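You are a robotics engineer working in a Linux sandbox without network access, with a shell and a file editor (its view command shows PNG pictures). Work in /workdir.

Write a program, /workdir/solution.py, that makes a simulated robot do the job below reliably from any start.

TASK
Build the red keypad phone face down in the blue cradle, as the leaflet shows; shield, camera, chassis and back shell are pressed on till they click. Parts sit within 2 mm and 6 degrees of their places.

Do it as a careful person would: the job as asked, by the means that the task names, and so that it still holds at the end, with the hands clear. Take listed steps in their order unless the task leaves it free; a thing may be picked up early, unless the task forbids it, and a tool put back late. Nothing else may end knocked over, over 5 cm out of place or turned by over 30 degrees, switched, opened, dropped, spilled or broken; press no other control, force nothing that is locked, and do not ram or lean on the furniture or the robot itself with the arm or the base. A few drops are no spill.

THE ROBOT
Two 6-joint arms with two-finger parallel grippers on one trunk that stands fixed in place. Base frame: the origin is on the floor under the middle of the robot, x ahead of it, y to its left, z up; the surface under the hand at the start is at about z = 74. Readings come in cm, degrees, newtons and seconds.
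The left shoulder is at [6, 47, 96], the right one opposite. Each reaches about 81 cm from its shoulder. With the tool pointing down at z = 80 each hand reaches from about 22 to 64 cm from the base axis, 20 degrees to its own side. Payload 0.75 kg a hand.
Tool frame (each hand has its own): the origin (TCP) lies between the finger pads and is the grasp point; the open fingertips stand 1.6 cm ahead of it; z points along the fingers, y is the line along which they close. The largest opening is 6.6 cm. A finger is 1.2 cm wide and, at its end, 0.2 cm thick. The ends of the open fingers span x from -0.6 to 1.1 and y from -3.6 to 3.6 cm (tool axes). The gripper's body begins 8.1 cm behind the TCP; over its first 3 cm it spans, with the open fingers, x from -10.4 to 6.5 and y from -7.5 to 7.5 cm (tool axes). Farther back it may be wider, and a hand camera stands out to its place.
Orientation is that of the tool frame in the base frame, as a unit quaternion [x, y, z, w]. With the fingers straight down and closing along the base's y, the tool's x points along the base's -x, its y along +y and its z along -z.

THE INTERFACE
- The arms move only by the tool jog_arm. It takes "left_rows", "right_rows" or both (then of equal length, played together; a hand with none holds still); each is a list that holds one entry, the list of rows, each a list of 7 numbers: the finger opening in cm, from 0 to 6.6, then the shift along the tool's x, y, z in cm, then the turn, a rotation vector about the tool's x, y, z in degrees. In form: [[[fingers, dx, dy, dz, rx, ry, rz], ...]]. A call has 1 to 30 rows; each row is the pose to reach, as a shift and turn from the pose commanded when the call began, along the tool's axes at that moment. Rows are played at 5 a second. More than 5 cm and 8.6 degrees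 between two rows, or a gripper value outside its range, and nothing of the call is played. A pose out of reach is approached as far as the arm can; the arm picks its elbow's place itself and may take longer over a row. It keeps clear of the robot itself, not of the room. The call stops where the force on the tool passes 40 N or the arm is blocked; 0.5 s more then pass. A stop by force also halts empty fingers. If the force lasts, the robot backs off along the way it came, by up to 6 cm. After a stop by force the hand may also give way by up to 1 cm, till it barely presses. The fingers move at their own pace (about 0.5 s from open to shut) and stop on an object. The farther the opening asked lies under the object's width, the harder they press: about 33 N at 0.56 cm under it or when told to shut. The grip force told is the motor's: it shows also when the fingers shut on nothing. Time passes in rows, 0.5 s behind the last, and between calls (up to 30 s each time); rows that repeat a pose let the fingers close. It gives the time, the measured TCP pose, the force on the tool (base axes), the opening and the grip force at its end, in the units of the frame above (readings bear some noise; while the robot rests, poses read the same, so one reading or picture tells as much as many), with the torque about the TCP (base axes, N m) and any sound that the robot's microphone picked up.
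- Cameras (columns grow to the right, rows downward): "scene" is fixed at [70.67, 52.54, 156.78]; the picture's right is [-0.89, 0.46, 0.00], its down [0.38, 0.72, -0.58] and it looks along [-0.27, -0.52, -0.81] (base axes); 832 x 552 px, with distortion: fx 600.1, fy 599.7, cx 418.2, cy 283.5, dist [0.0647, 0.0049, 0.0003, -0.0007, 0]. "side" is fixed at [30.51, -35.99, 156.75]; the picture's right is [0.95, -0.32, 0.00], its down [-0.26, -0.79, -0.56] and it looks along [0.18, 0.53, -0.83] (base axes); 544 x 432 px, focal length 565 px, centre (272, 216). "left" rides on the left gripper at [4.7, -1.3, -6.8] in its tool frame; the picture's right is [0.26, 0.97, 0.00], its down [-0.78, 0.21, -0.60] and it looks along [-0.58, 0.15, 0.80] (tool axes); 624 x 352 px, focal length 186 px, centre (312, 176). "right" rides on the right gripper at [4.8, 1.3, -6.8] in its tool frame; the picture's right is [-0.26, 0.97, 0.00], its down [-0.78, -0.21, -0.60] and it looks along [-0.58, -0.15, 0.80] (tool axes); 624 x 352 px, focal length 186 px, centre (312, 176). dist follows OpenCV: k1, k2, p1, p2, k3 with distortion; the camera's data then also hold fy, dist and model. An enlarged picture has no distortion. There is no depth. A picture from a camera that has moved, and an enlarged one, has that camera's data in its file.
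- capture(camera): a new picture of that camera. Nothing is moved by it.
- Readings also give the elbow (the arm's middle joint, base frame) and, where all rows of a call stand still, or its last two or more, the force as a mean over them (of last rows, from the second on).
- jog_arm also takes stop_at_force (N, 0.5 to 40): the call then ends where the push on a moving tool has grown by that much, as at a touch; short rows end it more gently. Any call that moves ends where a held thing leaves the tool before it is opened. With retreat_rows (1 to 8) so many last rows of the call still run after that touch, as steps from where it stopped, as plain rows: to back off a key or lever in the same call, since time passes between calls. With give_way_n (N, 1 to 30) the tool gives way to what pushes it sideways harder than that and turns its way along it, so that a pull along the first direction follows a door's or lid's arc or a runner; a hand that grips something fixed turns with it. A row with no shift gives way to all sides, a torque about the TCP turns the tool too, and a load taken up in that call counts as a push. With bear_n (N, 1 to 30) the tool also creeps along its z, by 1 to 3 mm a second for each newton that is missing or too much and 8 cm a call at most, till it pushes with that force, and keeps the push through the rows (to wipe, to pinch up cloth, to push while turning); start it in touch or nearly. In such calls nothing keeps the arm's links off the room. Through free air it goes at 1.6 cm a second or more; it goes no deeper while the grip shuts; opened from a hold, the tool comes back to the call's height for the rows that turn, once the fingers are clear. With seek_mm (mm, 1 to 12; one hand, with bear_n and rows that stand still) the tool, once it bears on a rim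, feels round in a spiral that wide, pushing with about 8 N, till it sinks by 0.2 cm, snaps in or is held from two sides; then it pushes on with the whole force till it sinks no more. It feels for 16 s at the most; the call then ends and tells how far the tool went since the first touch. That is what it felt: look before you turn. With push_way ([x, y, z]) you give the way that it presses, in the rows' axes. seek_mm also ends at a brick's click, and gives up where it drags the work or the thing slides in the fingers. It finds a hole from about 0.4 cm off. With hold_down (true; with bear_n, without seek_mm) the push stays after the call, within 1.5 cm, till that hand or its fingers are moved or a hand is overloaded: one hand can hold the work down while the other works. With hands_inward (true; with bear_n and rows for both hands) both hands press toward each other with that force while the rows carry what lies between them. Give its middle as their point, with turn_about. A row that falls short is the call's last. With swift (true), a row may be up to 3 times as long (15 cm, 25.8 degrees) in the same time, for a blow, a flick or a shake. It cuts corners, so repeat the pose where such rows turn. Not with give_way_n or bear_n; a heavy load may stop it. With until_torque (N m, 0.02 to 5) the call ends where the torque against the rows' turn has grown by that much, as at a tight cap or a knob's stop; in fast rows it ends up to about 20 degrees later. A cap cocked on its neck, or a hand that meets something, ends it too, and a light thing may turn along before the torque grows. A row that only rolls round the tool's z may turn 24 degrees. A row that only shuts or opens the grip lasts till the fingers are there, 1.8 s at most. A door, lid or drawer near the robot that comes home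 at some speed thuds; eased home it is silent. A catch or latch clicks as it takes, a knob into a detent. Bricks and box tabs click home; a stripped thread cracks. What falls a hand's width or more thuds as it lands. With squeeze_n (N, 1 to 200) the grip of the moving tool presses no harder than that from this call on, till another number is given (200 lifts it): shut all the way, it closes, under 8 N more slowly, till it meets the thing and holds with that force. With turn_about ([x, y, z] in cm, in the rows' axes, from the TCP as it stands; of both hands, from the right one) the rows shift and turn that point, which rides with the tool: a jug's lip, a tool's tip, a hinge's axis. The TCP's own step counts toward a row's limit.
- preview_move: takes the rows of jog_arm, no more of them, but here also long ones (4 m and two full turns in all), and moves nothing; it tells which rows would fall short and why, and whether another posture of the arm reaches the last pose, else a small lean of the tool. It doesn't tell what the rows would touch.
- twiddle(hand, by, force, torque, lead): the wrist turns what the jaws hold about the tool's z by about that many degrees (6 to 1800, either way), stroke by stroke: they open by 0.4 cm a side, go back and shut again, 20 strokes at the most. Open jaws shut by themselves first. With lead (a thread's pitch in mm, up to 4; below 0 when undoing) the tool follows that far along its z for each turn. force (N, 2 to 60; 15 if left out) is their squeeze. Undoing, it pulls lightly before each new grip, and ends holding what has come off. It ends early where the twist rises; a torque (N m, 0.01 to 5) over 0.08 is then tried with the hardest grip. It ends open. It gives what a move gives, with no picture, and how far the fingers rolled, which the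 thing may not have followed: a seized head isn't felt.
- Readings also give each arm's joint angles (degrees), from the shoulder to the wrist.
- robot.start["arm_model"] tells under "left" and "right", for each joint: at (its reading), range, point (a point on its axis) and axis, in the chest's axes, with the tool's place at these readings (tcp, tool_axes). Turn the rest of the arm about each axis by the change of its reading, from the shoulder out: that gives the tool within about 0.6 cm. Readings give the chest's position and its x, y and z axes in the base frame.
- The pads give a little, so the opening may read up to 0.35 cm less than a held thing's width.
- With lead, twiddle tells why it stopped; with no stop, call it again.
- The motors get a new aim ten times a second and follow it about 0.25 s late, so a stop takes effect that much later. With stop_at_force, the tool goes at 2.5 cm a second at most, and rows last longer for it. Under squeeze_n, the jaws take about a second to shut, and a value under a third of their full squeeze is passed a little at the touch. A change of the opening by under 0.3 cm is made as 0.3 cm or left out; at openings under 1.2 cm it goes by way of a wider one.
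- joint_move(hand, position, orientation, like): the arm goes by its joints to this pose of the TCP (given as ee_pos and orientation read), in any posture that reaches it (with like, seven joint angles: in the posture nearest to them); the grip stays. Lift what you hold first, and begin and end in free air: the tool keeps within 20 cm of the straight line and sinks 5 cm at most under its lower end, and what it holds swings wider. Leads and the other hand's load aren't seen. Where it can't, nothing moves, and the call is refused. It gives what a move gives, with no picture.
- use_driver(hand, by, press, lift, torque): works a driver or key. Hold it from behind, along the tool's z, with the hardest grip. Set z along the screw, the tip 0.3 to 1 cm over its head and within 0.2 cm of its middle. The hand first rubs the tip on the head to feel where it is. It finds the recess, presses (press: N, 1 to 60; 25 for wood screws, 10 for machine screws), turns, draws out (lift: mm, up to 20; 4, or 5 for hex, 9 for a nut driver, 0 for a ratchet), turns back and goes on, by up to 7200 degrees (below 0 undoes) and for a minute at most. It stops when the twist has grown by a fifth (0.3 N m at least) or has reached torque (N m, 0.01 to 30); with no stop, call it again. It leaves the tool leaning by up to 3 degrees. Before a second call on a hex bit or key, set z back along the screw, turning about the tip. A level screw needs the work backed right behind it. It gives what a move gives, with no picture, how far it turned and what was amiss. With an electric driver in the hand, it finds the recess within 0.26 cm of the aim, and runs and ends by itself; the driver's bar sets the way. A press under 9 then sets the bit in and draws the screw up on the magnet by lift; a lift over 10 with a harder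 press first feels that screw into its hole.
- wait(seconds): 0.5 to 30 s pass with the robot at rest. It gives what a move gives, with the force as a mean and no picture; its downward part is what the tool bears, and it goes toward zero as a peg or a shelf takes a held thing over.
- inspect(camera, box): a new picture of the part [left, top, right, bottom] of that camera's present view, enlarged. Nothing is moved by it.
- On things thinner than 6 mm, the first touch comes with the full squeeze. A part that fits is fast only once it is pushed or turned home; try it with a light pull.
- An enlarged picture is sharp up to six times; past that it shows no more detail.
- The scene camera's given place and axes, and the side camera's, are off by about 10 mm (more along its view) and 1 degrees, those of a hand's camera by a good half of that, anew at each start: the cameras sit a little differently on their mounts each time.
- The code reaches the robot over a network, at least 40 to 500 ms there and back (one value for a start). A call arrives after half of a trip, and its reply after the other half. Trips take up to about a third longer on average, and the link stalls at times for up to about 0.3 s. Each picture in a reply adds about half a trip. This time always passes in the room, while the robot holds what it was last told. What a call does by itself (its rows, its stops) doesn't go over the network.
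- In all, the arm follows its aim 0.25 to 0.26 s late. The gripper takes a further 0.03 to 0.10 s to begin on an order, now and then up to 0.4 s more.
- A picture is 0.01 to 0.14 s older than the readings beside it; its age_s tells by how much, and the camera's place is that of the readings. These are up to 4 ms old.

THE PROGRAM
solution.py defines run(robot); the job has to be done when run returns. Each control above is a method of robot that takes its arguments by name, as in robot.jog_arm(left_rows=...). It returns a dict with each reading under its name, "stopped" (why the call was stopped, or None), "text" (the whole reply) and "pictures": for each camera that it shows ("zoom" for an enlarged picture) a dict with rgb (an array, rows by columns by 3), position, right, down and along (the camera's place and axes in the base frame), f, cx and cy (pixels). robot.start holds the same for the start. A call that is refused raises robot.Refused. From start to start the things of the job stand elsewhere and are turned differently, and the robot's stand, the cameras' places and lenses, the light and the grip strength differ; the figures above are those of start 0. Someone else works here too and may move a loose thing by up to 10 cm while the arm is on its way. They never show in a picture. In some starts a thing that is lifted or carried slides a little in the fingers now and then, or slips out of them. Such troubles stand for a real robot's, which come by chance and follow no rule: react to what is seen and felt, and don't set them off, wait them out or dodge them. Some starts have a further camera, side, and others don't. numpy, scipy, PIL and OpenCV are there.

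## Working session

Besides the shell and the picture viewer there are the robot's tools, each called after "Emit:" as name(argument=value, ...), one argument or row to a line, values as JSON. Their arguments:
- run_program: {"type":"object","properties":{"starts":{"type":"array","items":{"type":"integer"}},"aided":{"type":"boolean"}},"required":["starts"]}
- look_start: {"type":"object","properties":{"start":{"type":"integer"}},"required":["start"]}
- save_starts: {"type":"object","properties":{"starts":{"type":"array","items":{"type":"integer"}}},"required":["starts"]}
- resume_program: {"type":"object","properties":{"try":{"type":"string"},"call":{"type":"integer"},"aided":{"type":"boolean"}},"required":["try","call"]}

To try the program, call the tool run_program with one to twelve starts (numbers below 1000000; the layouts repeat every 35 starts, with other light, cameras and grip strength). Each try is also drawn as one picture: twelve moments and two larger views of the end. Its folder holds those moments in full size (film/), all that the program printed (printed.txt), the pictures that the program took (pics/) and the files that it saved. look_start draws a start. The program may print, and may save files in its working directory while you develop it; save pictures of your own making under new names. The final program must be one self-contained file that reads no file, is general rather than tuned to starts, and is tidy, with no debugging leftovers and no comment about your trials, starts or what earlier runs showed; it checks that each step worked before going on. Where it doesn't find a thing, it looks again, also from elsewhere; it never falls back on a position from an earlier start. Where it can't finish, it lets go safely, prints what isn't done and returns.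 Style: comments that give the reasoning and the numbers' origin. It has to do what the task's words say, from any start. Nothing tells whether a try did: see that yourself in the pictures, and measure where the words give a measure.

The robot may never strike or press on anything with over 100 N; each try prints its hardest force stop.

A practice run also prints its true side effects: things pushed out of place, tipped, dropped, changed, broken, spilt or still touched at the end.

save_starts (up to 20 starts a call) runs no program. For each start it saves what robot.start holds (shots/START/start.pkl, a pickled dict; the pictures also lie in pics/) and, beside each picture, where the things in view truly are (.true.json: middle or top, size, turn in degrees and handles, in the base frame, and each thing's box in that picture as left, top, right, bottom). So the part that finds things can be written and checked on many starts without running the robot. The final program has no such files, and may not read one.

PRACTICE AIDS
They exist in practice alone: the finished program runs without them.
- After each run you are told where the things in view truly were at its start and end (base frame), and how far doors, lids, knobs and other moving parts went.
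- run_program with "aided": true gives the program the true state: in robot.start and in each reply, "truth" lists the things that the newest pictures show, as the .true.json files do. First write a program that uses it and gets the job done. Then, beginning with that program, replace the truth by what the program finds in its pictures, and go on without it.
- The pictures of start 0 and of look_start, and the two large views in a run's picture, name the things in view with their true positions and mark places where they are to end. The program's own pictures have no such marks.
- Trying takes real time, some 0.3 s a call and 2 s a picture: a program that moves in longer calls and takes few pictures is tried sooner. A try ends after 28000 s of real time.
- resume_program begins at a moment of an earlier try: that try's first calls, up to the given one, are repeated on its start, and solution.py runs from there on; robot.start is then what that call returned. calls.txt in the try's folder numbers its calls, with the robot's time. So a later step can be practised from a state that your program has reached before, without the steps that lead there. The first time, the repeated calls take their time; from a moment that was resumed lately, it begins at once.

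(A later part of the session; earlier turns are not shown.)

```bash
cd /workdir && cat src/c_vision.py src/d_arm.py
```

```text
from a_geometry import *
from b_models import *

# ------------------------------------------------------------------ vision


def tones(rgb):
    """Log colours as (brightness, two tints). Exposure and colour cast only add a constant to them,
    and shade changes mainly the first; the tints, which are steadier, count 2.5 times."""
    mix = np.array([[1 / 3, 1 / 3, 1 / 3], [1.25, 0, -1.25], [-0.72, 1.44, -0.72]], np.float32)
    return np.log(np.asarray(rgb, np.float32) + 12) @ mix.T


PAINT_NAMES = list(PAINTS)
PAINT_TONES = tones([PAINTS[name][0] for name in PAINT_NAMES])
PAINT_SLACK = np.array([PAINTS[name][1] for name in PAINT_NAMES])


def shaded(paints, upward):
    """Expected tones of painted faces: the light comes from above, so walls look about 0.65 as bright."""
    expected = PAINT_TONES[paints]
    expected[..., 0] += 0.42 * (np.clip(upward, -0.5, 1) - 1)
    return expected


class Picture:
    def __init__(self, shot):
        self.rgb = shot["rgb"]
        self.f, self.centre = shot["f"], np.array([shot["cx"], shot["cy"]]) - 0.5
        self.size = np.array(self.rgb.shape[1::-1])
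        axes = Rotation.from_matrix(np.c_[shot["right"], shot["down"], shot["along"]]).as_matrix()
        self.read_pose = pose(axes, shot["position"])
        self.soft = cv2.GaussianBlur(self.rgb.astype(np.float32), (0, 0), 0.7)

    def pixels(self, points):
        """Where points, given in the camera's frame, show."""
        return self.centre + self.f * points[..., :2] / np.maximum(points[..., 2:], 1e-3)

    def rays(self, pixels):
        return np.c_[(pixels - self.centre) / self.f, np.ones(len(pixels))]

    def inside(self, pixels, border=0):
        return np.all((pixels >= border) & (pixels <= self.size - 1 - border), -1)

    def colours(self, pixels):
        pixels = pixels.astype(np.float32)
        if not pixels.size:
            return np.zeros(pixels.shape[:-1] + (3,), np.float32)
        return cv2.remap(self.soft, pixels[..., 0], pixels[..., 1], cv2.INTER_LINEAR, borderMode=cv2.BORDER_REPLICATE)


class Hits:
    """What rays from the camera meet first: depth, thing, solid, paint and the face's normal."""

    def __init__(self, things, camera, rays):
        n = len(rays)
        self.depth, self.normal = np.full(n, np.inf), np.tile(UP, (n, 1))
        self.thing, self.solid = np.full(n, -1), np.full(n, -1)
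        self.paint = np.full(n, PAINT_NAMES.index("table"))
        directions = unit(rays)
        for k, thing in enumerate(things):
            view = inverse(thing.pose) @ camera
            eye, R = view[:3, 3], view[:3, :3]
            middles = (thing.middles - eye) @ R
            # A ray can only hit a solid whose bounding sphere it meets.
            near = (directions @ middles.T) ** 2 >= np.sum(middles ** 2, 1) - thing.radii ** 2
            for j in np.flatnonzero(near.any(0)):
                solid, which = thing.solids[j], np.flatnonzero(near[:, j])
                depth, face = solid.pierce(eye, rays[which] @ R.T)
                first = depth < self.depth[which]
                which = which[first]
                self.depth[which], self.thing[which], self.solid[which] = depth[first], k, j
                self.paint[which] = PAINT_NAMES.index(solid.paint)
                self.normal[which] = solid.normals[face[first]] @ thing.pose[:3, :3].T
        self.tones = shaded(self.paint, self.normal[:, 2])


class Edges:
    """Points on the edges that a picture should show, each with the colour step expected across it."""

    def __init__(self, picture, camera, things, used, spacing=6.0, most=500):
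        self.picture = picture
        found = [self._spread(things[k], k, camera, spacing, most) for k in used]
        self.thing, self.edge, self.solid, self.along, self.point, self.way = map(np.concatenate, zip(*found))
        self.project(camera, things)
        n = len(self.thing)
        sides = np.vstack([self.pixel + side * self.across for side in (-1.3, 1.3, -3.0, 3.0)])
        hits = Hits(things, camera, picture.rays(sides))
        depth, tone = hits.depth.reshape(4, n), hits.tones.reshape(4, n, 3)
        own = ((hits.thing.reshape(4, n) == self.thing) & (hits.solid.reshape(4, n) == self.solid))[:2]
        margin = 0.05 + 6 * self.seen[:, 2] / picture.f
        in_view = own.any(0) & (depth[:2].min(0) > self.seen[:, 2] - margin)
        self.step = tone[1] - tone[0]
        self.slack = PAINT_SLACK[hits.paint].reshape(4, n)[:2].max(0)
        # Next to another edge the step is smeared: there it counts less.
        crowded = length(tone[2] - tone[0]) + length(tone[3] - tone[1])
        trust = np.array([things[k].solids[j].trust for k, j in zip(self.thing, self.solid)])
        self.weight = trust * np.clip(length(self.step), 0, 1) * np.where(crowded > 0.5 * length(self.step), 0.3, 1)
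        self.keep(in_view & (length(self.step) > 0.2) & (trust > 0))

    def _spread(self, thing, k, camera, spacing, most):
        picture, view = self.picture, inverse(camera) @ thing.pose
        ends = carry(view, thing.ends)
        facing = np.einsum("efi,ei->ef", thing.edge_normals @ view[:3, :3].T, ends[:, 0]) < 0
        shown = np.where(thing.smooth, facing[:, 0] != facing[:, 1], facing.any(1))
        # Cut each edge to the picture's four borders.
        lo, hi = (4 - picture.centre) / picture.f, (picture.size - 5 - picture.centre) / picture.f
        inward = ends @ np.array([[1, 0, -lo[0]], [-1, 0, hi[0]], [0, 1, -lo[1]], [0, -1, hi[1]]]).T
        a, b = inward[:, 0], inward[:, 1]
        cut = a / np.where(a == b, 1e-9, a - b)
        first, last = np.where(a < 0, cut, 0).max(1), np.where(b < 0, cut, 1).min(1)
        shown &= (first < last) & ~((a < 0) & (b < 0)).any(1)
        span = ends[:, 1] - ends[:, 0]
        pixels = length(picture.pixels(ends[:, 0] + last[:, None] * span)
                        - picture.pixels(ends[:, 0] + first[:, None] * span)) * shown
        total = np.cumsum(pixels)
        # Small things get closer points, so that their short edges have some.
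        spacing = max(min(spacing, max(total[-1] / 120, 2.0)), total[-1] / most)
        marks = np.arange(spacing / 2, total[-1], spacing)
        edge = np.searchsorted(total, marks)
        along = last[edge] - (last - first)[edge] * (total[edge] - marks) / pixels[edge]
        way = thing.ends[edge, 1] - thing.ends[edge, 0]
        return np.full(len(edge), k), edge, thing.edge_solid[edge], along, \
            thing.ends[edge, 0] + along[:, None] * way, unit(way)

    def keep(self, which):
        for name, value in vars(self).items():
            if isinstance(value, np.ndarray):
                setattr(self, name, value[which])

    def project(self, camera, things):
        poses = np.array([thing.pose for thing in things])[self.thing]
        self.world = np.einsum("nij,nj->ni", poses[:, :3, :3], self.point) + poses[:, :3, 3]
        self.seen = carry(inverse(camera), self.world)
        self.pixel = self.picture.pixels(self.seen)
        way = np.einsum("nij,nj->ni", poses[:, :3, :3], self.way) @ camera[:3, :3]
        tangent = unit(self.picture.pixels(self.seen + 0.01 * way) - self.pixel)
        self.across = np.c_[tangent[:, 1], -tangent[:, 0]]
        # Pixels that the edge moves across itself for 1 cm of the point's motion along each scene axis.
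        depth = self.seen[:, 2:]
        gain = np.c_[self.across, -np.sum(self.across * self.seen[:, :2], 1, keepdims=True) / depth]
        self.gain = (gain * self.picture.f / depth) @ camera[:3, :3].T

    def leverage(self, about):
        """Pixels across for a nudge (cm and degrees) of the points about a place."""
        return np.c_[self.gain, np.cross(self.world - about, self.gain) * np.pi / 180]

    def likeness(self, step):
        """1 where a colour step is the expected one, 0 where it is absent or another one."""
        expected = np.broadcast_to(self.step[:, None], step.shape).copy()
        slack = self.slack[:, None]
        expected[..., 0] = np.clip(step[..., 0], expected[..., 0] - slack, expected[..., 0] + slack)
        power = np.maximum(np.sum(expected ** 2, -1), 0.04)
        share = np.sum(step * expected, -1) / power
        aside = np.sum((step - share[..., None] * expected) ** 2, -1) / power
        return np.clip(1.8 * share, 0, 1) * np.clip(2.6 - share, 0.15, 1) * np.exp(-3 * aside)

    def search(self, reach):
        """Candidates for each edge within reach pixels: their offsets and how well they match."""
        offsets = np.arange(-reach - 2, reach + 3)
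        line = self.pixel[:, None] + offsets[:, None] * self.across[:, None]
        tangent = np.c_[-self.across[:, 1], self.across[:, 0]][:, None]
        colour = sum(self.picture.colours(line + t * tangent) for t in (-1.2, 0, 1.2)) / 3
        tone = tones(colour)
        match = self.likeness(tone[:, 4:] - tone[:, :-4])
        slope = length(colour[:, 2:] - colour[:, :-2])
        before, here, after = slope[:, :-2], slope[:, 1:-1], slope[:, 2:]
        peak = (here >= before) & (here > after) & self.picture.inside(line[:, 2:-2], 2)
        fine = np.clip((after - before) / (2 * np.maximum(2 * here - before - after, 1e-3)), -0.5, 0.5)
        match = match * peak * np.clip(here / 8, 0, 1)
        best = np.argsort(-match, 1)[:, :4]
        return np.take_along_axis(offsets[2:-2] + fine, best, 1), np.take_along_axis(match, best, 1)
from a_geometry import *
from c_vision import *

# --------------------------------------------------------------------- arm

MOVING = [0, 1, 3, 4, 5, 6]  # the third of the seven joints is locked
# Friction: a joint stands still while its command minus its angle lies in a band, and creeps toward the band's
# middle meanwhile. Middle and half width in degrees, creep time in seconds; from logs of small moves in free air.
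BAND_MIDDLE = np.array([0.0, -1.38, -0.3, -0.05, -0.03, 0.0])
BAND_HALF = np.array([0.19, 1.13, 0.5, 0.13, 0.28, 0.22])
CREEP_TIME = np.array([9.0, 36.0, 8.0, 40.0, 11.0, 15.0])
STIFFNESS = np.array([1.5, 5.5, 3.3, 0.25, 1.3, 0.25])  # N m a degree, from pressing on the table
OPEN = 6.6
TIP = np.array([0.3, 0.0, 1.6])  # between the fingertips, in the tool's frame


class Linkage:
    """Kinematics of one arm in the base frame: waist, shoulder, elbow and a three-axis wrist."""

    def __init__(self, start, hand):
        model = start["arm_model"][hand]
        points = np.array(model["point"])
        self.shoulder = points[1] + start["chest position"]
        upper = points[3] - points[1]
        self.upper, self.fore, self.hand = length(upper), length(points[5] - points[3]), length(model["tcp"] - points[5])
        # The upper arm is cranked: it leans forward by this much at a reading of zero.
        forward = np.cross(model["axis"][1], UP)
        self.crank = np.degrees(np.arctan2(upper @ forward, upper[2])) - model["at"][1]
        mirror = np.sign(model["axis"][0][2])
        self.signs = np.array([mirror, 1, 1, mirror, 1, mirror])
        self.limits = np.array(model["range"])[MOVING]

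    def forward(self, joints):
        a = np.moveaxis(joints * self.signs, -1, 0)
        return (pose(place=self.shoulder) @ spin(2, a[0]) @ spin(1, a[1] + self.crank) @ shift(0, 0, self.upper)
                @ spin(1, a[2] - self.crank) @ shift(0, 0, self.fore)
                @ spin(2, a[3]) @ spin(1, a[4]) @ shift(0, 0, self.hand) @ spin(2, a[5]))

    def backward(self, T):
        """Joint angles with the elbow up and the wrist bent down; a pose out of reach gives a straight arm."""
        wrist = T[..., :3, 3] - self.hand * T[..., :3, 2] - self.shoulder
        waist = np.degrees(np.arctan2(wrist[..., 1], wrist[..., 0]))
        bend = np.arccos(np.clip((length(wrist) ** 2 - self.upper ** 2 - self.fore ** 2) / (2 * self.upper * self.fore), -1, 1))
        lean = angle(wrist, UP) - np.degrees(np.arctan2(self.fore * np.sin(bend), self.upper + self.fore * np.cos(bend)))
        bend = np.degrees(bend)
        M = inverse(spin(2, waist) @ spin(1, lean + bend)) @ T
        wrist_angles = np.degrees([np.arctan2(M[..., 1, 2], M[..., 0, 2]), np.arccos(np.clip(M[..., 2, 2], -1, 1)),
                                   np.arctan2(M[..., 2, 1], -M[..., 2, 0])])
        return np.stack([waist, lean - self.crank, bend + self.crank, *wrist_angles], -1) * self.signs

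    def room(self, joints):
        """Degrees left before a joint's limit, a nearly straight elbow or a nearly straight wrist."""
        to_limit = np.minimum(joints - self.limits[:, 0], self.limits[:, 1] - joints).min(-1)
        return np.minimum(to_limit, np.minimum((joints[..., 2] - self.crank - 18) / 2, joints[..., 4] - 15))


class Arm:
    """One arm: where its tool truly is in the scene, learnt from its camera, and how to bring it somewhere."""

    # Errors to be learnt: the scene's pose in the base frame, joint zeros, sag of the joints under their load,
    # and a fixed error of the tool's frame. Their usual sizes come from fits to many views.
    DOUBT = np.r_[10, 10, 1, 0.7, 0.7, 8, np.full(6, 3.0), np.full(3, 0.7), np.full(3, 0.1), np.full(3, 0.4)]
    UNEXPLAINED = np.r_[np.full(3, 0.03), np.full(3, 0.08)]

    def __init__(self, robot, hand):
        self.robot, self.hand, self.linkage = robot, hand, Linkage(robot.start, hand)
        self.side = np.sign(self.linkage.shoulder[1])
        self.snaps = 0
        self.take(robot.start)
        self.command, self.opening = self.linkage.forward(self.joints), OPEN
        self.read_mount = inverse(self.command) @ Picture(robot.start["pictures"][hand]).read_pose
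        self.mount = self.read_mount
        self.band = BAND_MIDDLE.copy()
        self.base, self.errors, self.error_spread = np.eye(4), np.zeros(len(self.DOUBT)), spread(self.DOUBT)
        self.fixes, self.leftover = [], np.zeros(6)
        self.fingers = [Thing("finger", finger(side)) for side in SIDES]
        self.held = None

    # ---- where the tool is

    def take(self, reply):
        self.reply = reply
        read = pose(Rotation.from_quat(reply[self.hand + "_orientation"]).as_matrix(), reply[self.hand + "_ee_pos"])
        self.joints, self.gap = self.linkage.backward(read), reply[self.hand + "_finger_gap"]
        self.snaps += "snap" in reply["text"].partition("heard:")[2]

    def _sagged(self, joints, errors):
        """True joint angles: the zeros are off, and shoulder, elbow and wrist yield with their level lever."""
        linkage, true = self.linkage, joints + errors[..., 6:12]
        upper = np.sin(np.radians(joints[..., 1] + linkage.crank))
        fore = np.sin(np.radians(joints[..., 1] + joints[..., 2]))
        hand = np.sin(np.radians(joints[..., 1] + joints[..., 2] + joints[..., 4] * np.cos(np.radians(joints[..., 3]))))
        true[..., [1, 2, 4]] += errors[..., 12:15] * vector(upper + fore + 0.3 * hand, fore + 0.3 * hand, hand)
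        return true

    def _ends(self, errors):
        return inverse(nudged(self.base, errors[..., :6])), nudged(np.eye(4), errors[..., 15:])

    def _model(self, joints, errors):
        before, after = self._ends(errors)
        return before @ self.linkage.forward(self._sagged(joints, errors)) @ after

    def _sensitivity(self, joints):
        """The modelled tool poses and their derivatives by the errors."""
        tools = self._model(joints[..., None, :], self.errors + 1e-3 * np.eye(len(self.errors) + 1, len(self.errors), -1))
        return tools[..., 0, :, :], np.swapaxes(difference(tools[..., 1:, :, :], tools[..., :1, :, :]), -1, -2) / 1e-3

    def _nearness(self, joints):
        """What the model left unexplained at the last fix still holds close to that posture."""
        return np.exp(-length(joints - self.fixes[-1][0]) / 25) if self.fixes else np.zeros(np.shape(joints)[:-1])

    def tool_at(self, joints):
        return nudged(self._model(joints, self.errors), self._nearness(joints)[..., None] * self.leftover)

    def joints_for(self, tools):
        before, after = self._ends(self.errors)
        true = self.linkage.backward(inverse(before) @ tools @ inverse(after))
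        true = self.linkage.backward(
            inverse(before) @ nudged(tools, -self._nearness(true - self.errors[6:12])[..., None] * self.leftover) @ inverse(after))
        joints = true
        for _ in range(3):
            joints = joints + true - self._sagged(joints, self.errors)
        return joints

    def room(self, tools):
        """Degrees that the joints have to spare at these tool poses; negative where they are out of reach."""
        joints = self.joints_for(tools)
        true_bend = self._sagged(joints, self.errors)[..., 2] - self.linkage.crank
        return np.minimum(self.linkage.room(joints), (true_bend - 18) / 2)

    @property
    def tool(self):
        return self.tool_at(self.joints)

    def tool_spread(self):
        slopes = self._sensitivity(self.joints)[1]
        return slopes @ self.error_spread @ slopes.T + spread(self.UNEXPLAINED * (2.5 - self._nearness(self.joints)))

    def learn(self, tool):
        """Note where the tool was seen to be, and fit the errors to all such fixes."""
        # Fixes from nearly the same posture share their error, so the newest stands for them all.
        self.fixes = [fix for fix in self.fixes if length(fix[0] - self.joints) > 6] + [(self.joints, tool)]
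        joints, seen = map(np.array, zip(*self.fixes))
        for _ in range(3):
            tools, slopes = self._sensitivity(joints)
            misses = difference(seen, tools) / self.UNEXPLAINED
            weights = 1 / np.sqrt(1 + np.mean(misses ** 2, 1) / 100)[:, None]
            rows = (slopes * (weights / self.UNEXPLAINED)[..., None]).reshape(-1, len(self.errors))
            self.error_spread = np.linalg.inv(rows.T @ rows + spread(1 / self.DOUBT))
            self.errors = self.errors + self.error_spread @ (rows.T @ (misses * weights).ravel() - self.errors / self.DOUBT ** 2)
        self.leftover = difference(tool, self._model(self.joints, self.errors))

    # ---- pictures

    def picture(self, point=None, across=None):
        """A new picture: the whole view, or an enlargement that is so many cm high at a point of the tool's frame."""
        if point is None:
            shot = self.robot.capture(camera=self.hand)["pictures"][self.hand]
        else:
            whole = Picture(self.robot.start["pictures"][self.hand])
            seen = carry(inverse(self.mount), point)
            half = whole.size / 2 * np.clip(across * whole.f / seen[2] / whole.size[1], 1 / 6, 1)
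            middle = np.clip(whole.pixels(seen), half, whole.size - half)
            box = np.rint(np.r_[middle - half, middle + half]).astype(int).tolist()
            shot = self.robot.inspect(camera=self.hand, box=box)["pictures"]["zoom"]
        picture = Picture(shot)
        picture.joints = self.joints = self.linkage.backward(picture.read_pose @ inverse(self.read_mount))
        return picture

    def riders(self, tool):
        """The fingers and what they hold, posed for this pose of the tool."""
        for thing, side in zip(self.fingers, SIDES):
            thing.pose = tool @ shift(0, side * self.gap / 2, 0)
        if self.held:
            self.held.pose = tool @ self.held.grip
        return self.fingers + [self.held] * bool(self.held)

    # ---- moving

    def jog(self, commands, **options):
        """Play poses of the base frame as rows. False if the call was stopped."""
        for first in range(0, len(commands), 30):
            batch = commands[first:first + 30]
            rows = difference(inverse(self.command) @ batch, np.eye(4))
            rows = np.c_[np.full(len(rows), self.opening), rows].tolist()
            self.take(self.robot.jog_arm(**{self.hand + "_rows": [rows]}, **options))
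            # After a stop the robot commands the pose that it has got to.
            self.command = self.linkage.forward(self.joints) if self.reply["stopped"] else batch[-1]
            if self.reply["stopped"]:
                return False
        return True

    def jump(self, tool):
        """A move by the joints, high in free air, to a pose of the base frame."""
        self.take(self.robot.joint_move(
            hand=self.hand, position=tool[:3, 3].tolist(), orientation=Rotation.from_matrix(tool[:3, :3]).as_quat().tolist(),
            like=np.insert(self.linkage.backward(tool), 2, 0).tolist()))
        self.command, self.band = tool, BAND_MIDDLE.copy()

    def grip(self, opening, rows=1, **options):
        self.opening = float(np.clip(opening, 0, OPEN))
        return self.jog(np.array([self.command] * rows), **options)

    def _note_bands(self, before):
        """A joint that has just moved stands at an edge of its band, which tells where the band now lies."""
        lag, moved = self.linkage.backward(self.command) - self.joints, self.joints - before
        sliding = np.abs(moved) > 0.15
        # In the half second before the reading, the joint has crept a little way into the band.
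        self.band += 0.6 * sliding * (lag - np.sign(moved) * BAND_HALF * np.exp(-0.5 / CREEP_TIME) - self.band)
        self.band = np.clip(self.band, lag - BAND_HALF, lag + BAND_HALF)

    def follow(self, path, pace=2.5, **options):
        """Go through joint angles, at pace cm a row. Each command leads by the band, so all joints set off together."""
        path = np.vstack([self.joints, path])
        steps = np.abs(difference(self.linkage.forward(path[1:]), self.linkage.forward(path[:-1])))
        cost = np.r_[0, np.cumsum(np.maximum(length(steps[:, :3]) / pace, length(steps[:, 3:]) / 6) + 1e-6)]
        # The first rows take up the bands, and the last ones slow down.
        marks = np.r_[0, 0, np.arange(0.4, cost[-1] - 0.5), max(cost[-1] - 0.25, cost[-1] * 0.7), cost[-1]]
        rows = np.array([np.interp(marks, cost, joint) for joint in path.T]).T
        ways = np.diff(rows[1:], axis=0)
        leads = np.clip(ways[np.clip(np.arange(len(rows)) - 2, 0, None)] / 0.03, -1, 1)
        commands = rows + self.band + leads * BAND_HALF
        commands[0] = (commands[1] + self.linkage.backward(self.command)) / 2
        poses = [self.command]
        for goal in self.linkage.forward(commands):
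            step = difference(goal, poses[-1])
            pieces = int(max(length(step[:3]) / 4.5, length(step[3:]) / 8)) + 1
            poses += list(nudged(poses[-1], np.outer(np.arange(1, pieces + 1) / pieces, step)))
        done = self.jog(np.array(poses[1:]), **options)
        if done:
            self._note_bands(rows[max(len(rows) - 3, 0)])
        return done

    def straight(self, tool, pace=0.8, **options):
        """A straight move of the tool to a pose of the scene."""
        start = self.tool
        return self.follow(self.joints_for(nudged(start, np.outer(np.linspace(0.1, 1, 10), difference(tool, start)))), pace, **options)

    def edge(self, point, goal, touching=False):
        """A fine move that brings a point of the tool's frame to a goal. The command is only shifted, since the robot
        plays turns with an error of about 0.3 degrees; the shift allows for the joints that will stick."""
        before, commanded = self.joints, self.linkage.backward(self.command)
        probes = 0.01 * np.eye(6)
        tools = self.tool_at(np.vstack([before, before + probes]))
        here = carry(tools, point)
        point_slopes, turn_slopes = (here[1:] - here[0]) / 0.01, difference(tools[1:], tools[0])[:, 3:] / 0.01
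        command_slopes = (self.linkage.backward(nudged(self.command, probes[:3])) - commanded) / 0.01
        # The bands are known only roughly: prefer a shift that does well for several guesses of them.
        middles = self.band + BAND_HALF * 0.15 * np.vstack([np.eye(6), -np.eye(6)])[:, None]

        def merit(shifts):
            free = commanded + shifts @ command_slopes - middles - before
            moved = free - np.clip(free, -BAND_HALF, BAND_HALF) * np.exp(-0.8 / CREEP_TIME)
            miss = (here[0] + moved @ point_slopes - goal) * [1, 1, 0.6]
            return -np.mean(length(miss) ** 2 + (0.04 * length(moved @ turn_slopes)) ** 2, 0) - (0.01 * length(shifts)) ** 2

        way = self.base[:3, :3] @ (goal - here[0])
        step = max((climb(merit, way, spread([size] * 3), 9) for size in (0.1, 0.3, 1.0)), key=lambda found: found[1])[0]
        pieces = int(length(step) / 0.25) + 1
        done = self.jog(nudged(self.command, np.outer(np.arange(1, pieces + 1) / pieces, np.r_[step, 0, 0, 0])))
        if done and not touching:
            self._note_bands(before)
        return done

    def bear_down(self, point, forces):
        """Press with a point of the tool's frame that rests on something, harder and harder till a snap is heard.
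        Each joint's command leads by its own share of the load: a command that is merely lowered would also
        push sideways, with some two thirds of the force."""
        heights = carry(self.linkage.forward(self.joints + 0.01 * np.eye(7, 6, -1)), point)[:, 2]
        per_newton = np.degrees(heights[0] - heights[1:]) / STIFFNESS
        rest, snaps, last = self.linkage.backward(self.command), self.snaps, 0
        for force in forces:
            ramp = np.r_[np.linspace(last, force, 6)[1:], force, force]
            if not self.jog(self.linkage.forward(rest + np.outer(ramp, per_newton))):
                return
            last = force
            if self.snaps > snaps:
                break
        self.jog(self.linkage.forward(rest + np.outer(np.linspace(last, 0, 5)[1:], per_newton)))
```

```bash
cd /workdir && cat src/e_space.py src/f_scene.py
```

```text
from a_geometry import *
from b_models import *
from c_vision import *
from d_arm import *

# ------------------------------------------------------- parts and free space


class Part(Thing):
    """A part of the phone. seat is its place in the frame of its host; it looks the same every period degrees."""

    def __init__(self, build, host, seat, period=360, clicks=False, hollow=False, body=None):
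        x, y = STANDS[build.__name__][:2]
        super().__init__(build.__name__, build(), shift(x, y, STAND))
        self.host, self.seat, self.period, self.clicks = host, shift(*seat), period, clicks
        self.body = body or self.solids[0]  # what the fingers may grip
        self.known, self.grip, self.spread = False, None, spread(np.ones(6))
        self._sample_faces()
        # Points that may touch a support. A hollow part rests on its rim alone.
        step = max(0.15, self.size[0] / 60)
        outline = cv2.convexHull(self.corners[:, :2].astype(np.float32))[:, 0]
        rim = np.vstack([np.linspace(a, b, int(length(b - a) / step) + 1, False) for a, b in zip(outline, np.roll(outline, 1, 0))])
        upper = self.body.corners[:, 2].max()
        sole = self.points[(self.normals[:, 2] < -0.9) & (not hollow)]
        crown = self.points[self.points[:, 2] > upper - 0.01]
        self.feet = np.vstack([np.c_[rim, np.full(len(rim), z)] for z in (0, upper)] + [sole[::2], crown[::4]])

    def _sample_faces(self):
        """Evenly spread points on the outside, with paint and normal, found by rays from six sides."""
        self.step = np.sqrt(self.size[0] * self.size[1] / np.clip(25 * self.size[0] * self.size[1], 110, 300))
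        found, alone = [], [Thing("", self.solids)]
        for axis in range(3):
            counts = [1 if k == axis else max(2, round(self.size[k] / self.step)) for k in range(3)]
            grid = lattice(*[(np.arange(n) + 0.5) / n - 0.5 for n in counts]) * self.size + self.middle
            area = np.prod(self.size) / self.size[axis] / len(grid)
            for side in SIDES:
                eye = self.middle + 1000 * side * np.eye(3)[axis]
                hits = Hits(alone, pose(place=eye), grid - eye)
                good = (hits.thing == 0) & (hits.normal[:, axis] * side > 0.7)
                points = eye + hits.depth[good, None] * (grid - eye)[good]
                found.append((points, hits.normal[good], hits.paint[good], area / np.abs(hits.normal[good, axis])))
        # Small marks would fall between the points, so each gets one of its own.
        marks = [solid for solid in self.solids if solid.flat and solid.radius < 0.6 and self.period == 360]
        found += [([mark.middle], [UP], [PAINT_NAMES.index(mark.paint)], [0.02 * self.size[0] * self.size[1]]) for mark in marks]
        self.points, self.normals, self.paints, self.areas = map(np.concatenate, zip(*found))

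    def twin(self, T, like):
        """Of the poses that look like T, the one turned least from another pose."""
        turned = heading(inverse(T) @ like)
        return T @ spin(2, np.round(turned / self.period) * self.period if self.period else turned)

    def goal(self):
        return self.host.pose @ self.seat

    def offers(self):
        """Poses, relative to the goal, in which the part may be offered to its place, and the cost of each. A round
        part may have any heading. A small one may go in with one edge first, which lets the hand lean farther."""
        if not self.period:
            return spin(2, np.arange(0, 360, 20)), np.zeros(18)
        slants = [np.eye(4)] + [spin(axis, degrees) for axis in (0, 1) for degrees in (-9, -5, 5, 9) if self.size[0] < 1.5]
        slants = np.array(slants)
        return shift(0, 0, -carry(slants, self.corners)[..., 2].min(1)) @ slants, (tilt(slants) / 4) ** 2


def kit():
    """The bench, and the parts in the order of the leaflet."""
    cradle = Thing("bench", bench())
    front = Part(housing, cradle, (0, 0, 1.4), body=block(0, 0, 12.4, 5.4, 0, 0.35, "red", 0.7))
    # The board is only 1 mm thick: the fingertips must reach down past its edge.
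    main = Part(board, front, (0, 0, 0.6), body=block(0, 0, 11.4, 4.7, -0.3, 0.09, "green"))
    inner = Part(chassis, front, (0, 0, 0.35), clicks=True, hollow=True)
    return cradle, [
        front, Part(display, front, (2.0, 0, 0.135)), Part(keypad, front, (-2.9, 0, 0)),
        Part(earpiece, front, (5.29, 0, 0.135), 180), Part(microphone, front, (-5.58, 0, 0.135), 180), main,
        Part(shield, main, (-2.8, 0, 0.09), 180, clicks=True, hollow=True), Part(camera, main, (4.81, 0, 0.09), 90, clicks=True),
        Part(buzzer, main, (-4.7, -1.3, 0.09), 0), inner, Part(loudspeaker, inner, (-4.3, 0, 0.92), 0),
        Part(lamp, inner, (4.7, 1.6, 0.92), 0), Part(battery, inner, (0.41, 0, 0.92)),
        Part(shell, inner, (0, 0, 0.92), clicks=True, hollow=True)]


class Relief:
    """The height of things over the table, on a grid. margin widens them (or narrows them, if negative)."""

    CELL, CORNER, SHAPE = 0.05, np.array([-25.0, -42.0]), (1000, 1680)
    # Room that is not ours: the neighbouring kits, one with a tall column, and the leaflet, which leans back.
    KEEP_OUT = [block(2, 38.5, 24, 14, 0, 3, "table"), block(2, -38.5, 24, 14, 0, 5.5, "table"),
                block(10.5, -36.8, 5, 4, 0, 19, "table"), *[block(26 + k, 0, 20, 90, 0, 2 * k + 1, "table") for k in range(9)]]

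    def __init__(self, things, margin=0.0):
        self.map = np.zeros(self.SHAPE, np.float32)
        bodies = [solid.corners for solid in self.KEEP_OUT]
        bodies += [carry(thing.pose, solid.corners) for thing in things for solid in thing.solids if not solid.flat]
        for corners in sorted(bodies, key=lambda corners: corners[:, 2].max()):
            outline = np.rint(16 * (corners[:, 1::-1] - self.CORNER[::-1]) / self.CELL).astype(np.int32)
            cv2.fillConvexPoly(self.map, cv2.convexHull(outline), float(corners[:, 2].max()), shift=4)
        square = np.ones((2 * round(abs(margin) / self.CELL) + 1,) * 2, np.uint8)
        self.map = (cv2.dilate if margin > 0 else cv2.erode)(self.map, square)

    def at(self, points):
        cells = np.clip(((points[..., :2] - self.CORNER) / self.CELL + 0.5).astype(int), 0, np.array(self.SHAPE) - 1)
        return self.map[cells[..., 0], cells[..., 1]]

    def depth(self, poses, points):
        """For each pose, how far its deepest point lies below the relief; negative if all are clear of it."""
        flat = poses.reshape(-1, 4, 4)
        batches = (carry(flat[k:k + 500], points) for k in range(0, len(flat), 500))
        return np.concatenate([(self.at(p) - p[..., 2]).max(-1) for p in batches]).reshape(poses.shape[:-2])

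    def rest(self, part, poses, slack):
        """The poses let down till the part touches, how far its middle then lies within the points of touch,
        and how much these differ in height."""
        feet = carry(poses, part.feet)
        ground = self.at(feet)
        sunk = ground - feet[..., 2]
        deepest = sunk.max(-1)
        ways = spin(2, np.arange(0, 360, 30))[:, :2, 0]
        reach = (feet[..., :2] - carry(poses, part.middle)[..., None, :2]).astype(np.float32) @ ways.T.astype(np.float32)
        clear = sunk < deepest[..., None] - slack
        reach[clear] = -9
        ledge = np.where(clear, -99, ground).max(-1) - np.where(clear, 99, ground).min(-1)
        return shift(0, 0, deepest) @ poses, reach.max(-2).min(-1), ledge


def finger_points(*gaps):
    """Points round both fingers, closer toward the tips, in the tool's frame."""
    low, high = finger()[0].corners.reshape(2, 4, 3)
    rings = []
    for back in (0, 0.15, 0.35, 0.6, 0.9, 1.3, 1.8, 2.4, 3.2, 4.1):
        corners = high + (low - high) * back / (high[0, 2] - low[0, 2])
        rings += [np.linspace(a, b, int(length(b - a) / (0.13 + 0.3 * back)) + 1, False) for a, b in zip(corners, np.roll(corners, 1, 0))]
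    return np.vstack([(np.vstack(rings) + [0, gap / 2, 0]) * [1, side, 1] for gap in gaps for side in SIDES])


# The rest of the hand: the fingers' roots and rail, the holder that stands out on one side, the camera on the other,
# and the wrist. The outer sizes are those of the robot's description.
BODY_POINTS = np.vstack([lattice([-2.7, 0, 2.7], np.linspace(-7.5, 7.5, 8), [-5.5, -8.1, -11.0]),
                         lattice([-10.4, -8.2, -6.0], [-2.6, 0, 2.6], [-8.1, -11.0, -13.0]),
                         lattice([4.3, 6.5], [-2.4, 0, 2.4], [-6.0, -8.1]), lattice([-4, 4], [-4, 4], [-14, -17, -20, -23])])
from e_space import *

# ---------------------------------------------------------------- the scene


def misfit(seen, expected, slack):
    """How badly seen tones fit the expected ones, up to 4 (a different thing). Shade can darken anything."""
    off = seen - expected
    bright = off[..., 0] / np.where(off[..., 0] < 0, slack + 0.15, 0.7 * slack)
    return np.minimum(0.5 * bright ** 2 + 0.5 * (off[..., 1] ** 2 + off[..., 2] ** 2) / 0.13 ** 2, 4)


def weigh(offsets, matches, expected, deviation):
    """Blend the candidates of each edge near its expected offset: the offset, and how sure it is."""
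    weights = matches * np.exp(-0.5 * ((offsets - expected[:, None]) / np.reshape(deviation, (-1, 1))) ** 2)
    total = weights.sum(1)
    return (weights * offsets).sum(1) / np.maximum(total, 1e-9), total / (total + 0.15)


def track(views, T, doubt, reaches):
    """Fit a pose that carries the camera to the edges of things that stay put, seeking them within fewer pixels each
    round. views(T) lists the Edges to be expected. Gives the share of them found, the pose and its covariance."""
    start, prior = T, np.linalg.inv(doubt)
    for reach in reaches:
        batches = [(-edges.leverage(T[:3, 3]), *edges.search(reach), edges.weight) for edges in views(T)]
        slopes, offsets, matches, trust = map(np.concatenate, zip(*batches))
        # Where several edges compete, a point would only hold the fit back.
        clear = trust * (matches[:, 0] / (matches.sum(1) + 1e-9)) ** 2
        step = np.zeros(6)
        for width in np.geomspace(0.7 * reach, max(0.9, reach / 5), 8):
            targets, sure = weigh(offsets, matches, slopes @ step, width)
            weighted = slopes.T * (sure * clear / (3 * width ** 2))
            covariance = np.linalg.inv(prior + weighted @ slopes)
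            step = covariance @ (weighted @ targets - prior @ difference(T, start))
        T = nudged(T, step)
    return np.sum(sure * trust) / (trust.sum() + 20), T, covariance


def on_bench(points):
    return (points[..., 0] > -24) & (points[..., 0] < 15.5) & (np.abs(points[..., 1]) < 31.5)


class Backdrop:
    """What a picture should show of the known things, set against what it does show."""

    STEP = 4

    def __init__(self, picture, camera, things):
        self.picture, self.camera = picture, camera
        shape = picture.size[::-1] // self.STEP
        rays = picture.rays(lattice(*map(np.arange, shape))[:, ::-1] * self.STEP + (self.STEP - 1) / 2)
        hits = Hits(things, camera, rays)
        downward = np.maximum(-rays @ camera[2, :3], 1e-3)
        depth = np.minimum(hits.depth, camera[2, 3] / downward)
        self.points, self.expected = carry(camera, rays * depth[:, None]), hits.tones
        # The fingers are bulkier than their model toward their roots.
        fingers = (hits.paint == PAINT_NAMES.index("finger")).reshape(shape).astype(np.uint8)
        roots = cv2.dilate(fingers * (depth.reshape(shape) < 5), np.ones((11, 11), np.uint8))
        self.open = (fingers | roots).ravel() == 0
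        self.usable = self.open & on_bench(self.points)
        coarse = tones(cv2.resize(picture.soft, shape[::-1], interpolation=cv2.INTER_AREA)).reshape(-1, 3)
        # Exposure and colour cast: the common offset of all tones.
        cast = np.median((coarse - hits.tones)[self.usable], 0) if self.usable.any() else 0
        self.seen = tones(picture.soft) - np.float32(cast)
        expected, slack, self.depth, self.valid, self.on_part = (
            np.repeat(np.repeat(layer.reshape(*shape, *layer.shape[1:]), self.STEP, 0), self.STEP, 1).astype(np.float32)
            for layer in (hits.tones, PAINT_SLACK[hits.paint], np.where(self.open, depth, 0), self.usable, hits.thing > 0))
        # The model's edges may lie a few pixels off, so the best of the nearby tones counts.
        moves = [(0, 0), (0, 3), (0, -3), (3, 0), (-3, 0)]
        self.strange = np.min([misfit(self.seen, np.roll(expected, m, (0, 1)), np.roll(slack, m, (0, 1))) for m in moves], 0)
        # Parts bear print and small fittings that their models leave out, so a mismatch on them says less.
        self.layers = np.dstack([self.seen, self.strange * (1 - 0.45 * self.on_part)])

    def _lookup(self, image, pixels):
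        pixels = pixels.astype(np.float32)
        return cv2.remap(image, pixels[..., 0], pixels[..., 1], cv2.INTER_LINEAR)

    def spots(self, part):
        """Places where something of the part's colours and size lies that the model doesn't explain, best first."""
        shares = np.bincount(part.paints, part.areas * (1 + 2 * (part.normals[:, 2] > 0.9)))
        paints = np.flatnonzero(shares > 0.05 * shares.sum())
        fits = np.min([misfit(self.seen, PAINT_TONES[k], PAINT_SLACK[k]) for k in paints], 0)
        gain = np.maximum(self.strange - fits, 0) * self.valid * (1 - 0.7 * self.on_part)
        across = np.sqrt(part.size[0] * part.size[1]) * self.picture.f / np.percentile(self.depth[self.valid > 0], 30)
        response = cv2.GaussianBlur(gain, (0, 0), 0.35 * across) - cv2.GaussianBlur(gain, (0, 0), 0.9 * across)
        peaks = (response == cv2.dilate(response, np.ones((int(across) + 1,) * 2, np.uint8))) & (response > 0.1) & (self.valid > 0)
        rows, columns = np.nonzero(peaks)
        points = carry(self.camera, self.picture.rays(np.c_[columns, rows]) * self.depth[rows, columns, None])
        return points[np.argsort(-response[rows, columns] / (1 + length(points - part.centre()) / 25))]

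    def support(self, part, poses):
        """For poses of a part: how much better the picture is explained with it there, per area of the part."""
        views = inverse(self.camera) @ poses
        points = carry(views, part.points)
        normals = part.normals @ np.swapaxes(views[..., :3, :3], -1, -2)
        pixels = self.picture.pixels(points)
        found = self._lookup(self.layers, pixels)
        shown = self._lookup(self.depth, pixels) > points[..., 2] - 0.4
        expected = shaded(np.broadcast_to(part.paints, shown.shape), poses[..., 2, :3] @ part.normals.T)
        gain = found[..., 3] - misfit(found[..., :3], expected, PAINT_SLACK[part.paints])
        # The share of the picture that each point stands for, scaled to the distance of the first pose.
        areas = part.areas * np.maximum(-np.sum(normals * points, -1), 0) * points[0, :, 2].mean() ** 2 / np.maximum(points[..., 2], 5) ** 3
        return np.sum(gain * areas * shown, -1) / (part.size[0] * part.size[1])

    def resting(self, part, spot, relief):
        """The likeliest ways for the part to lie near a spot, as (support, pose, whether it lies flat on a face)."""
        def judge(poses, flat):
            poses, margin, ledge = relief.rest(part, poses, 0.03 if flat else 0.1)
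            # A part stays only where its middle is over the points that it touches, and leans only on a ledge.
            unlikely = 2 * np.clip(-0.1 - margin, 0, 0.5) + 0.7 * ((ledge < 0.1) & (not flat))
            return self.support(part, np.vstack([anchor[None], poses]))[1:] - unlikely, poses

        reach, centred = 0.12 * part.size[0] + 0.08, shift(*-part.middle)
        middle = spot + unit(self.camera[:3, 3] - spot) * part.size[2]
        anchor, count = pose(place=middle) @ centred, 400
        leaning = spin(0, DICE.uniform(10, 70, 2 * count) * min(1, 3 / part.size[0])) @ spin(2, DICE.uniform(0, 360, 2 * count))
        kinds = [(np.eye(4), True, 0), (spin(0, 180), True, 0.25), (leaning, False, 0.15)]
        if part.size[0] < 3:
            kinds.append((spin(0, 90) @ spin(2, 90 * DICE.integers(4, size=count)), True, 0.15))
        found = []
        for attitude, flat, oddness in kinds:
            draws = max(count, np.size(attitude) // 16)
            seeds = pose(place=middle + DICE.normal(0, reach, (draws, 3))) @ spin(2, DICE.uniform(0, 360, draws)) @ attitude @ centred
            values, seeds = judge(seeds, flat)
            for _ in range(2):
                seed = seeds[values.argmax()]
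                doubt = spread(reach / 2, reach / 2, 0, [0 if flat else min(10, 25 / part.size[0])] * 2, 10)
                about = carry(seed, part.middle)
                step, value = climb(lambda steps: judge(nudged(seed, steps, about), flat)[0], np.zeros(6), doubt, 6, 120)
                found.append((value - oddness, judge(nudged(seed, step[None], about), flat)[1][0], flat))
                values[length(difference(seeds, seed)[:, 3:]) < 60] = -9
        return sorted(found, key=lambda entry: -entry[0])


class Scene:
    """Where the parts are, kept up to date from the hand cameras."""

    # Between two looks a part near the hand may have been nudged; this also lets the nearest view outweigh older ones.
    DRIFT = spread(0.03, 0.03, 0.005, 0.1, 0.1, 0.4)
    LYING = spread(0.1, 0.1, 0.015, 0.3, 0.3, 3)
    LOOSE = spread(0.1, 0.1, 0.1, 5, 5, 5)

    def __init__(self):
        self.bench, self.parts = kit()
        self.shares = {}

    def things(self, *but):
        return [self.bench] + [part for part in self.parts if part.known and part.grip is None and part not in but]

    def snapshot(self):
        return self.shares, [(part.pose, part.grip, part.spread) for part in self.parts]

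    def restore(self, snapshot):
        self.shares = snapshot[0]
        for part, state in zip(self.parts, snapshot[1]):
            part.pose, part.grip, part.spread = state

    def backdrop(self, arm, picture, tool, *but):
        riders = [thing for thing in arm.riders(tool) if thing not in but]
        return Backdrop(picture, tool @ arm.mount, self.things(*but) + riders)

    def align(self, arm, picture, doubt, tries):
        """The tool's rough pose and its covariance, from the best of fits that start within the doubt about it."""
        things, reach = self.things(), np.sqrt(np.diag(doubt)[:3].max()) * picture.f / 8

        def views(tool):
            return [Edges(picture, tool @ arm.mount, things + arm.riders(tool), range(len(things)))]

        starts = DICE.multivariate_normal(np.zeros(6), 0.6 * doubt, tries) * (np.arange(tries) > 0)[:, None]
        reaches = [pixels for pixels in (30, 22, 15, 10, 6, 3) if pixels < 4 * reach + 7]
        _, tool, covariance = max((track(views, start, doubt, reaches) for start in nudged(arm.tool, starts)), key=lambda fit: fit[0])
        return tool, 4 * covariance

    def fit(self, arm, pictures, tool, doubt):
        """Fit the tool's pose and the parts' poses to the edges in pictures from one place; the first is a whole view.
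        Notes for each thing in view what share of its edges was found, and returns the tool's pose."""
        things = self.things() + arm.riders(tool)
        used = [k for k, thing in enumerate(things) if thing not in arm.fingers]
        free = [thing for thing in things if isinstance(thing, Part)]
        column = {thing: slice(7 * k + 6, 7 * k + 12) for k, thing in enumerate(free)}
        covariance = np.zeros((7 * len(free) + 6,) * 2)
        covariance[:6, :6] = doubt
        for part in free:
            near = length(part.centre() - tool[:3, 3]) < 6 + part.size[0] / 2
            covariance[column[part], column[part]] = part.spread + self.DRIFT * (1 if near else 0.05)
            # Blur and shade change a part's seeming size by some 0.2 mm, which must not be taken for distance.
            covariance[column[part].stop, column[part].stop] = (0.025 / part.size[:2].mean()) ** 2
        prior, gone = np.linalg.inv(covariance), np.zeros(len(covariance))
        # The arm creeps a little between the pictures.
        creeps = [inverse(arm.tool) @ arm.tool_at(picture.joints) for picture in pictures]
        for count in (1, len(pictures), len(pictures)):
            batches = []
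            for picture, creep in zip(pictures[:count], creeps):
                arm.riders(tool @ creep)
                edges = Edges(picture, tool @ creep @ arm.mount, things, used)
                slopes = np.zeros((len(edges.thing), len(prior)))
                slopes[:, :6] = -edges.leverage(tool[:3, 3])
                for part in free:
                    own = edges.thing == things.index(part)
                    slopes[own, column[part]] = edges.leverage(part.pose[:3, 3])[own]
                    slopes[own, column[part].stop] = np.sum(edges.gain[own] * (edges.world[own] - part.centre()), 1)
                    slopes[own, :6] *= part is not arm.held
                deviation = np.clip(np.sqrt(np.sum(slopes @ covariance * slopes, 1)), 1.2, 9)
                offsets, matches = edges.search(int(2.5 * deviation.max(initial=1)))
                batches.append((slopes, offsets, matches, deviation, edges.weight, edges.thing))
            slopes, offsets, matches, deviation, trust, owner = map(np.concatenate, zip(*batches))
            step = np.zeros(len(prior))
            for narrowing in np.linspace(1, 0, 6):
                width = deviation ** narrowing
                targets, sure = weigh(offsets, matches, slopes @ step, width)
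                # Neighbouring points share their errors, so each counts as a third.
                weighted = slopes.T * (sure * trust / (3 * width ** 2))
                covariance = np.linalg.inv(prior + weighted @ slopes)
                step = covariance @ (weighted @ targets - prior @ gone)
            gone += step
            gone[12::7] = 0
            arm.riders(tool)
            for part in free:
                part.pose = nudged(part.pose, step[column[part]])
            if arm.held:
                arm.held.grip = inverse(tool) @ arm.held.pose
            tool = nudged(tool, step[:6])
            posterior, covariance = covariance, 4 * covariance
        arm.riders(tool)
        for part in free:
            part.spread = posterior[column[part], column[part]]
        totals, hits = (np.bincount(owner, weights, len(things)) for weights in (trust, trust * sure))
        self.shares = {thing: hit / total for thing, hit, total in zip(things, hits, totals) if total > 8}
        self.agreement = hits.sum() / (totals.sum() + 10)
        return tool

    def look(self, arm, point=None, across=None):
        """Take the whole view and, if wanted, an enlargement at a point of the scene; update the arm and the parts."""
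        pictures = [arm.picture()]
        if point is not None:
            pictures.append(arm.picture(carry(inverse(arm.tool), point), across))
        before, doubt = self.snapshot(), arm.tool_spread()
        # A right fit finds 0.5 to 0.9 of the expected edges. One at the low end stands only after a wider search.
        for wider, tries, enough in ((0, 1 + int(5 * np.sqrt(doubt[0, 0])), 0.55), (1, 20, 0.45)):
            tool = self.fit(arm, pictures, *self.align(arm, pictures[0], doubt + wider * spread(np.ones(3), np.full(3, 2)), tries))
            if self.agreement > enough:
                arm.learn(tool)
                return pictures
            self.restore(before)
        return None

    def refind(self, arm, part, pictures):
        """Search close by for a part that has settled, or slid in the fingers, farther than its edges can be followed.
        The result stands only if clearly more of the part's edges are found with it."""
        tool, before, share = arm.tool, self.snapshot(), self.shares.get(part, 0)
        backdrop, about = self.backdrop(arm, pictures[-1], tool, part), part.centre()
        doubt = np.r_[np.full(3, 0.2), np.full(3, min(12, 25 / part.size[0]))]
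        if part is arm.held:
            about, doubt = carry(tool, TIP), np.array([0.25, 0.02, 0.25, 1, 12, 1])
        axes = np.kron(np.eye(2), tool[:3, :3] if part is arm.held else np.eye(3))

        def merit(steps):
            poses = np.vstack([part.pose[None], nudged(part.pose, steps @ axes.T, about)])
            return backdrop.support(part, poses)[1:] - 0.03 * length(steps / doubt) ** 2

        part.pose = nudged(part.pose, axes @ climb(merit, np.zeros(6), spread(doubt), 9)[0], about)
        if part is arm.held:
            part.grip = inverse(tool) @ part.pose
        part.spread = self.LOOSE / 2
        self.fit(arm, pictures, tool, arm.tool_spread())
        if self.shares.get(part, 0) < share + 0.08:
            self.restore(before)

    def find(self, arm, part, whole):
        """Search a whole view for a part that is not where it was thought to be, and check each candidate closely."""
        before, part.known = part.pose, False
        relief = Relief(self.things(), -0.05)
        for spot in self.backdrop(arm, whole, arm.tool_at(whole.joints)).spots(part)[:3]:
            close = arm.picture(carry(inverse(arm.tool), spot), 2 + 1.3 * part.size[0])
            backdrop = self.backdrop(arm, close, arm.tool)
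            value, found, flat = backdrop.resting(part, spot, relief)[0]
            if value > 0.8:
                part.pose, part.known = found, True
                for _ in range(2):
                    # Small marks tell the part's ends apart once its outline is placed; mostly it hasn't been turned round.
                    ways = part.pose @ spin(2, [0, 90, 180, 270])
                    ways = ways[np.argmax(backdrop.support(part, ways) + 0.05 * np.cos(np.radians(heading(inverse(before) @ ways))))]
                    part.pose, part.spread = part.twin(ways, before), self.LYING if flat else self.LOOSE
                    self.fit(arm, [whole, close], arm.tool, arm.tool_spread())
                if self.shares.get(part, 0) > 0.5:
                    return True
                part.pose, part.known = before, False
        return False


def calibrate_mount(arm):
    """Find how the camera sits on the gripper, from pictures of the fingers at three openings."""
    shots = []
    for opening in (1.5, 4.0, OPEN):
        arm.grip(opening, 3)
        shots += [(arm.gap, picture) for picture in (arm.picture(), arm.picture(TIP, 2 + opening / 2))]
    stated, doubt = arm.read_mount, spread(np.full(3, 0.7), np.full(3, 0.5))

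    def views(some):
        def edges(mount):
            for arm.gap, picture in some:
                yield Edges(picture, mount, arm.riders(np.eye(4)), [0, 1], 4)
        return edges

    # The camera is off most along its view, so the fit starts from several places on that line.
    rough = max((track(views(shots[::2]), stated @ shift(0, 0, along), doubt, (24, 10, 4)) for along in (0, -0.8, 0.8, -1.8, 1.8)),
                key=lambda fit: fit[0])[1]
    share, arm.mount, _ = track(views(shots), rough, doubt, (8, 3))
    return share
```

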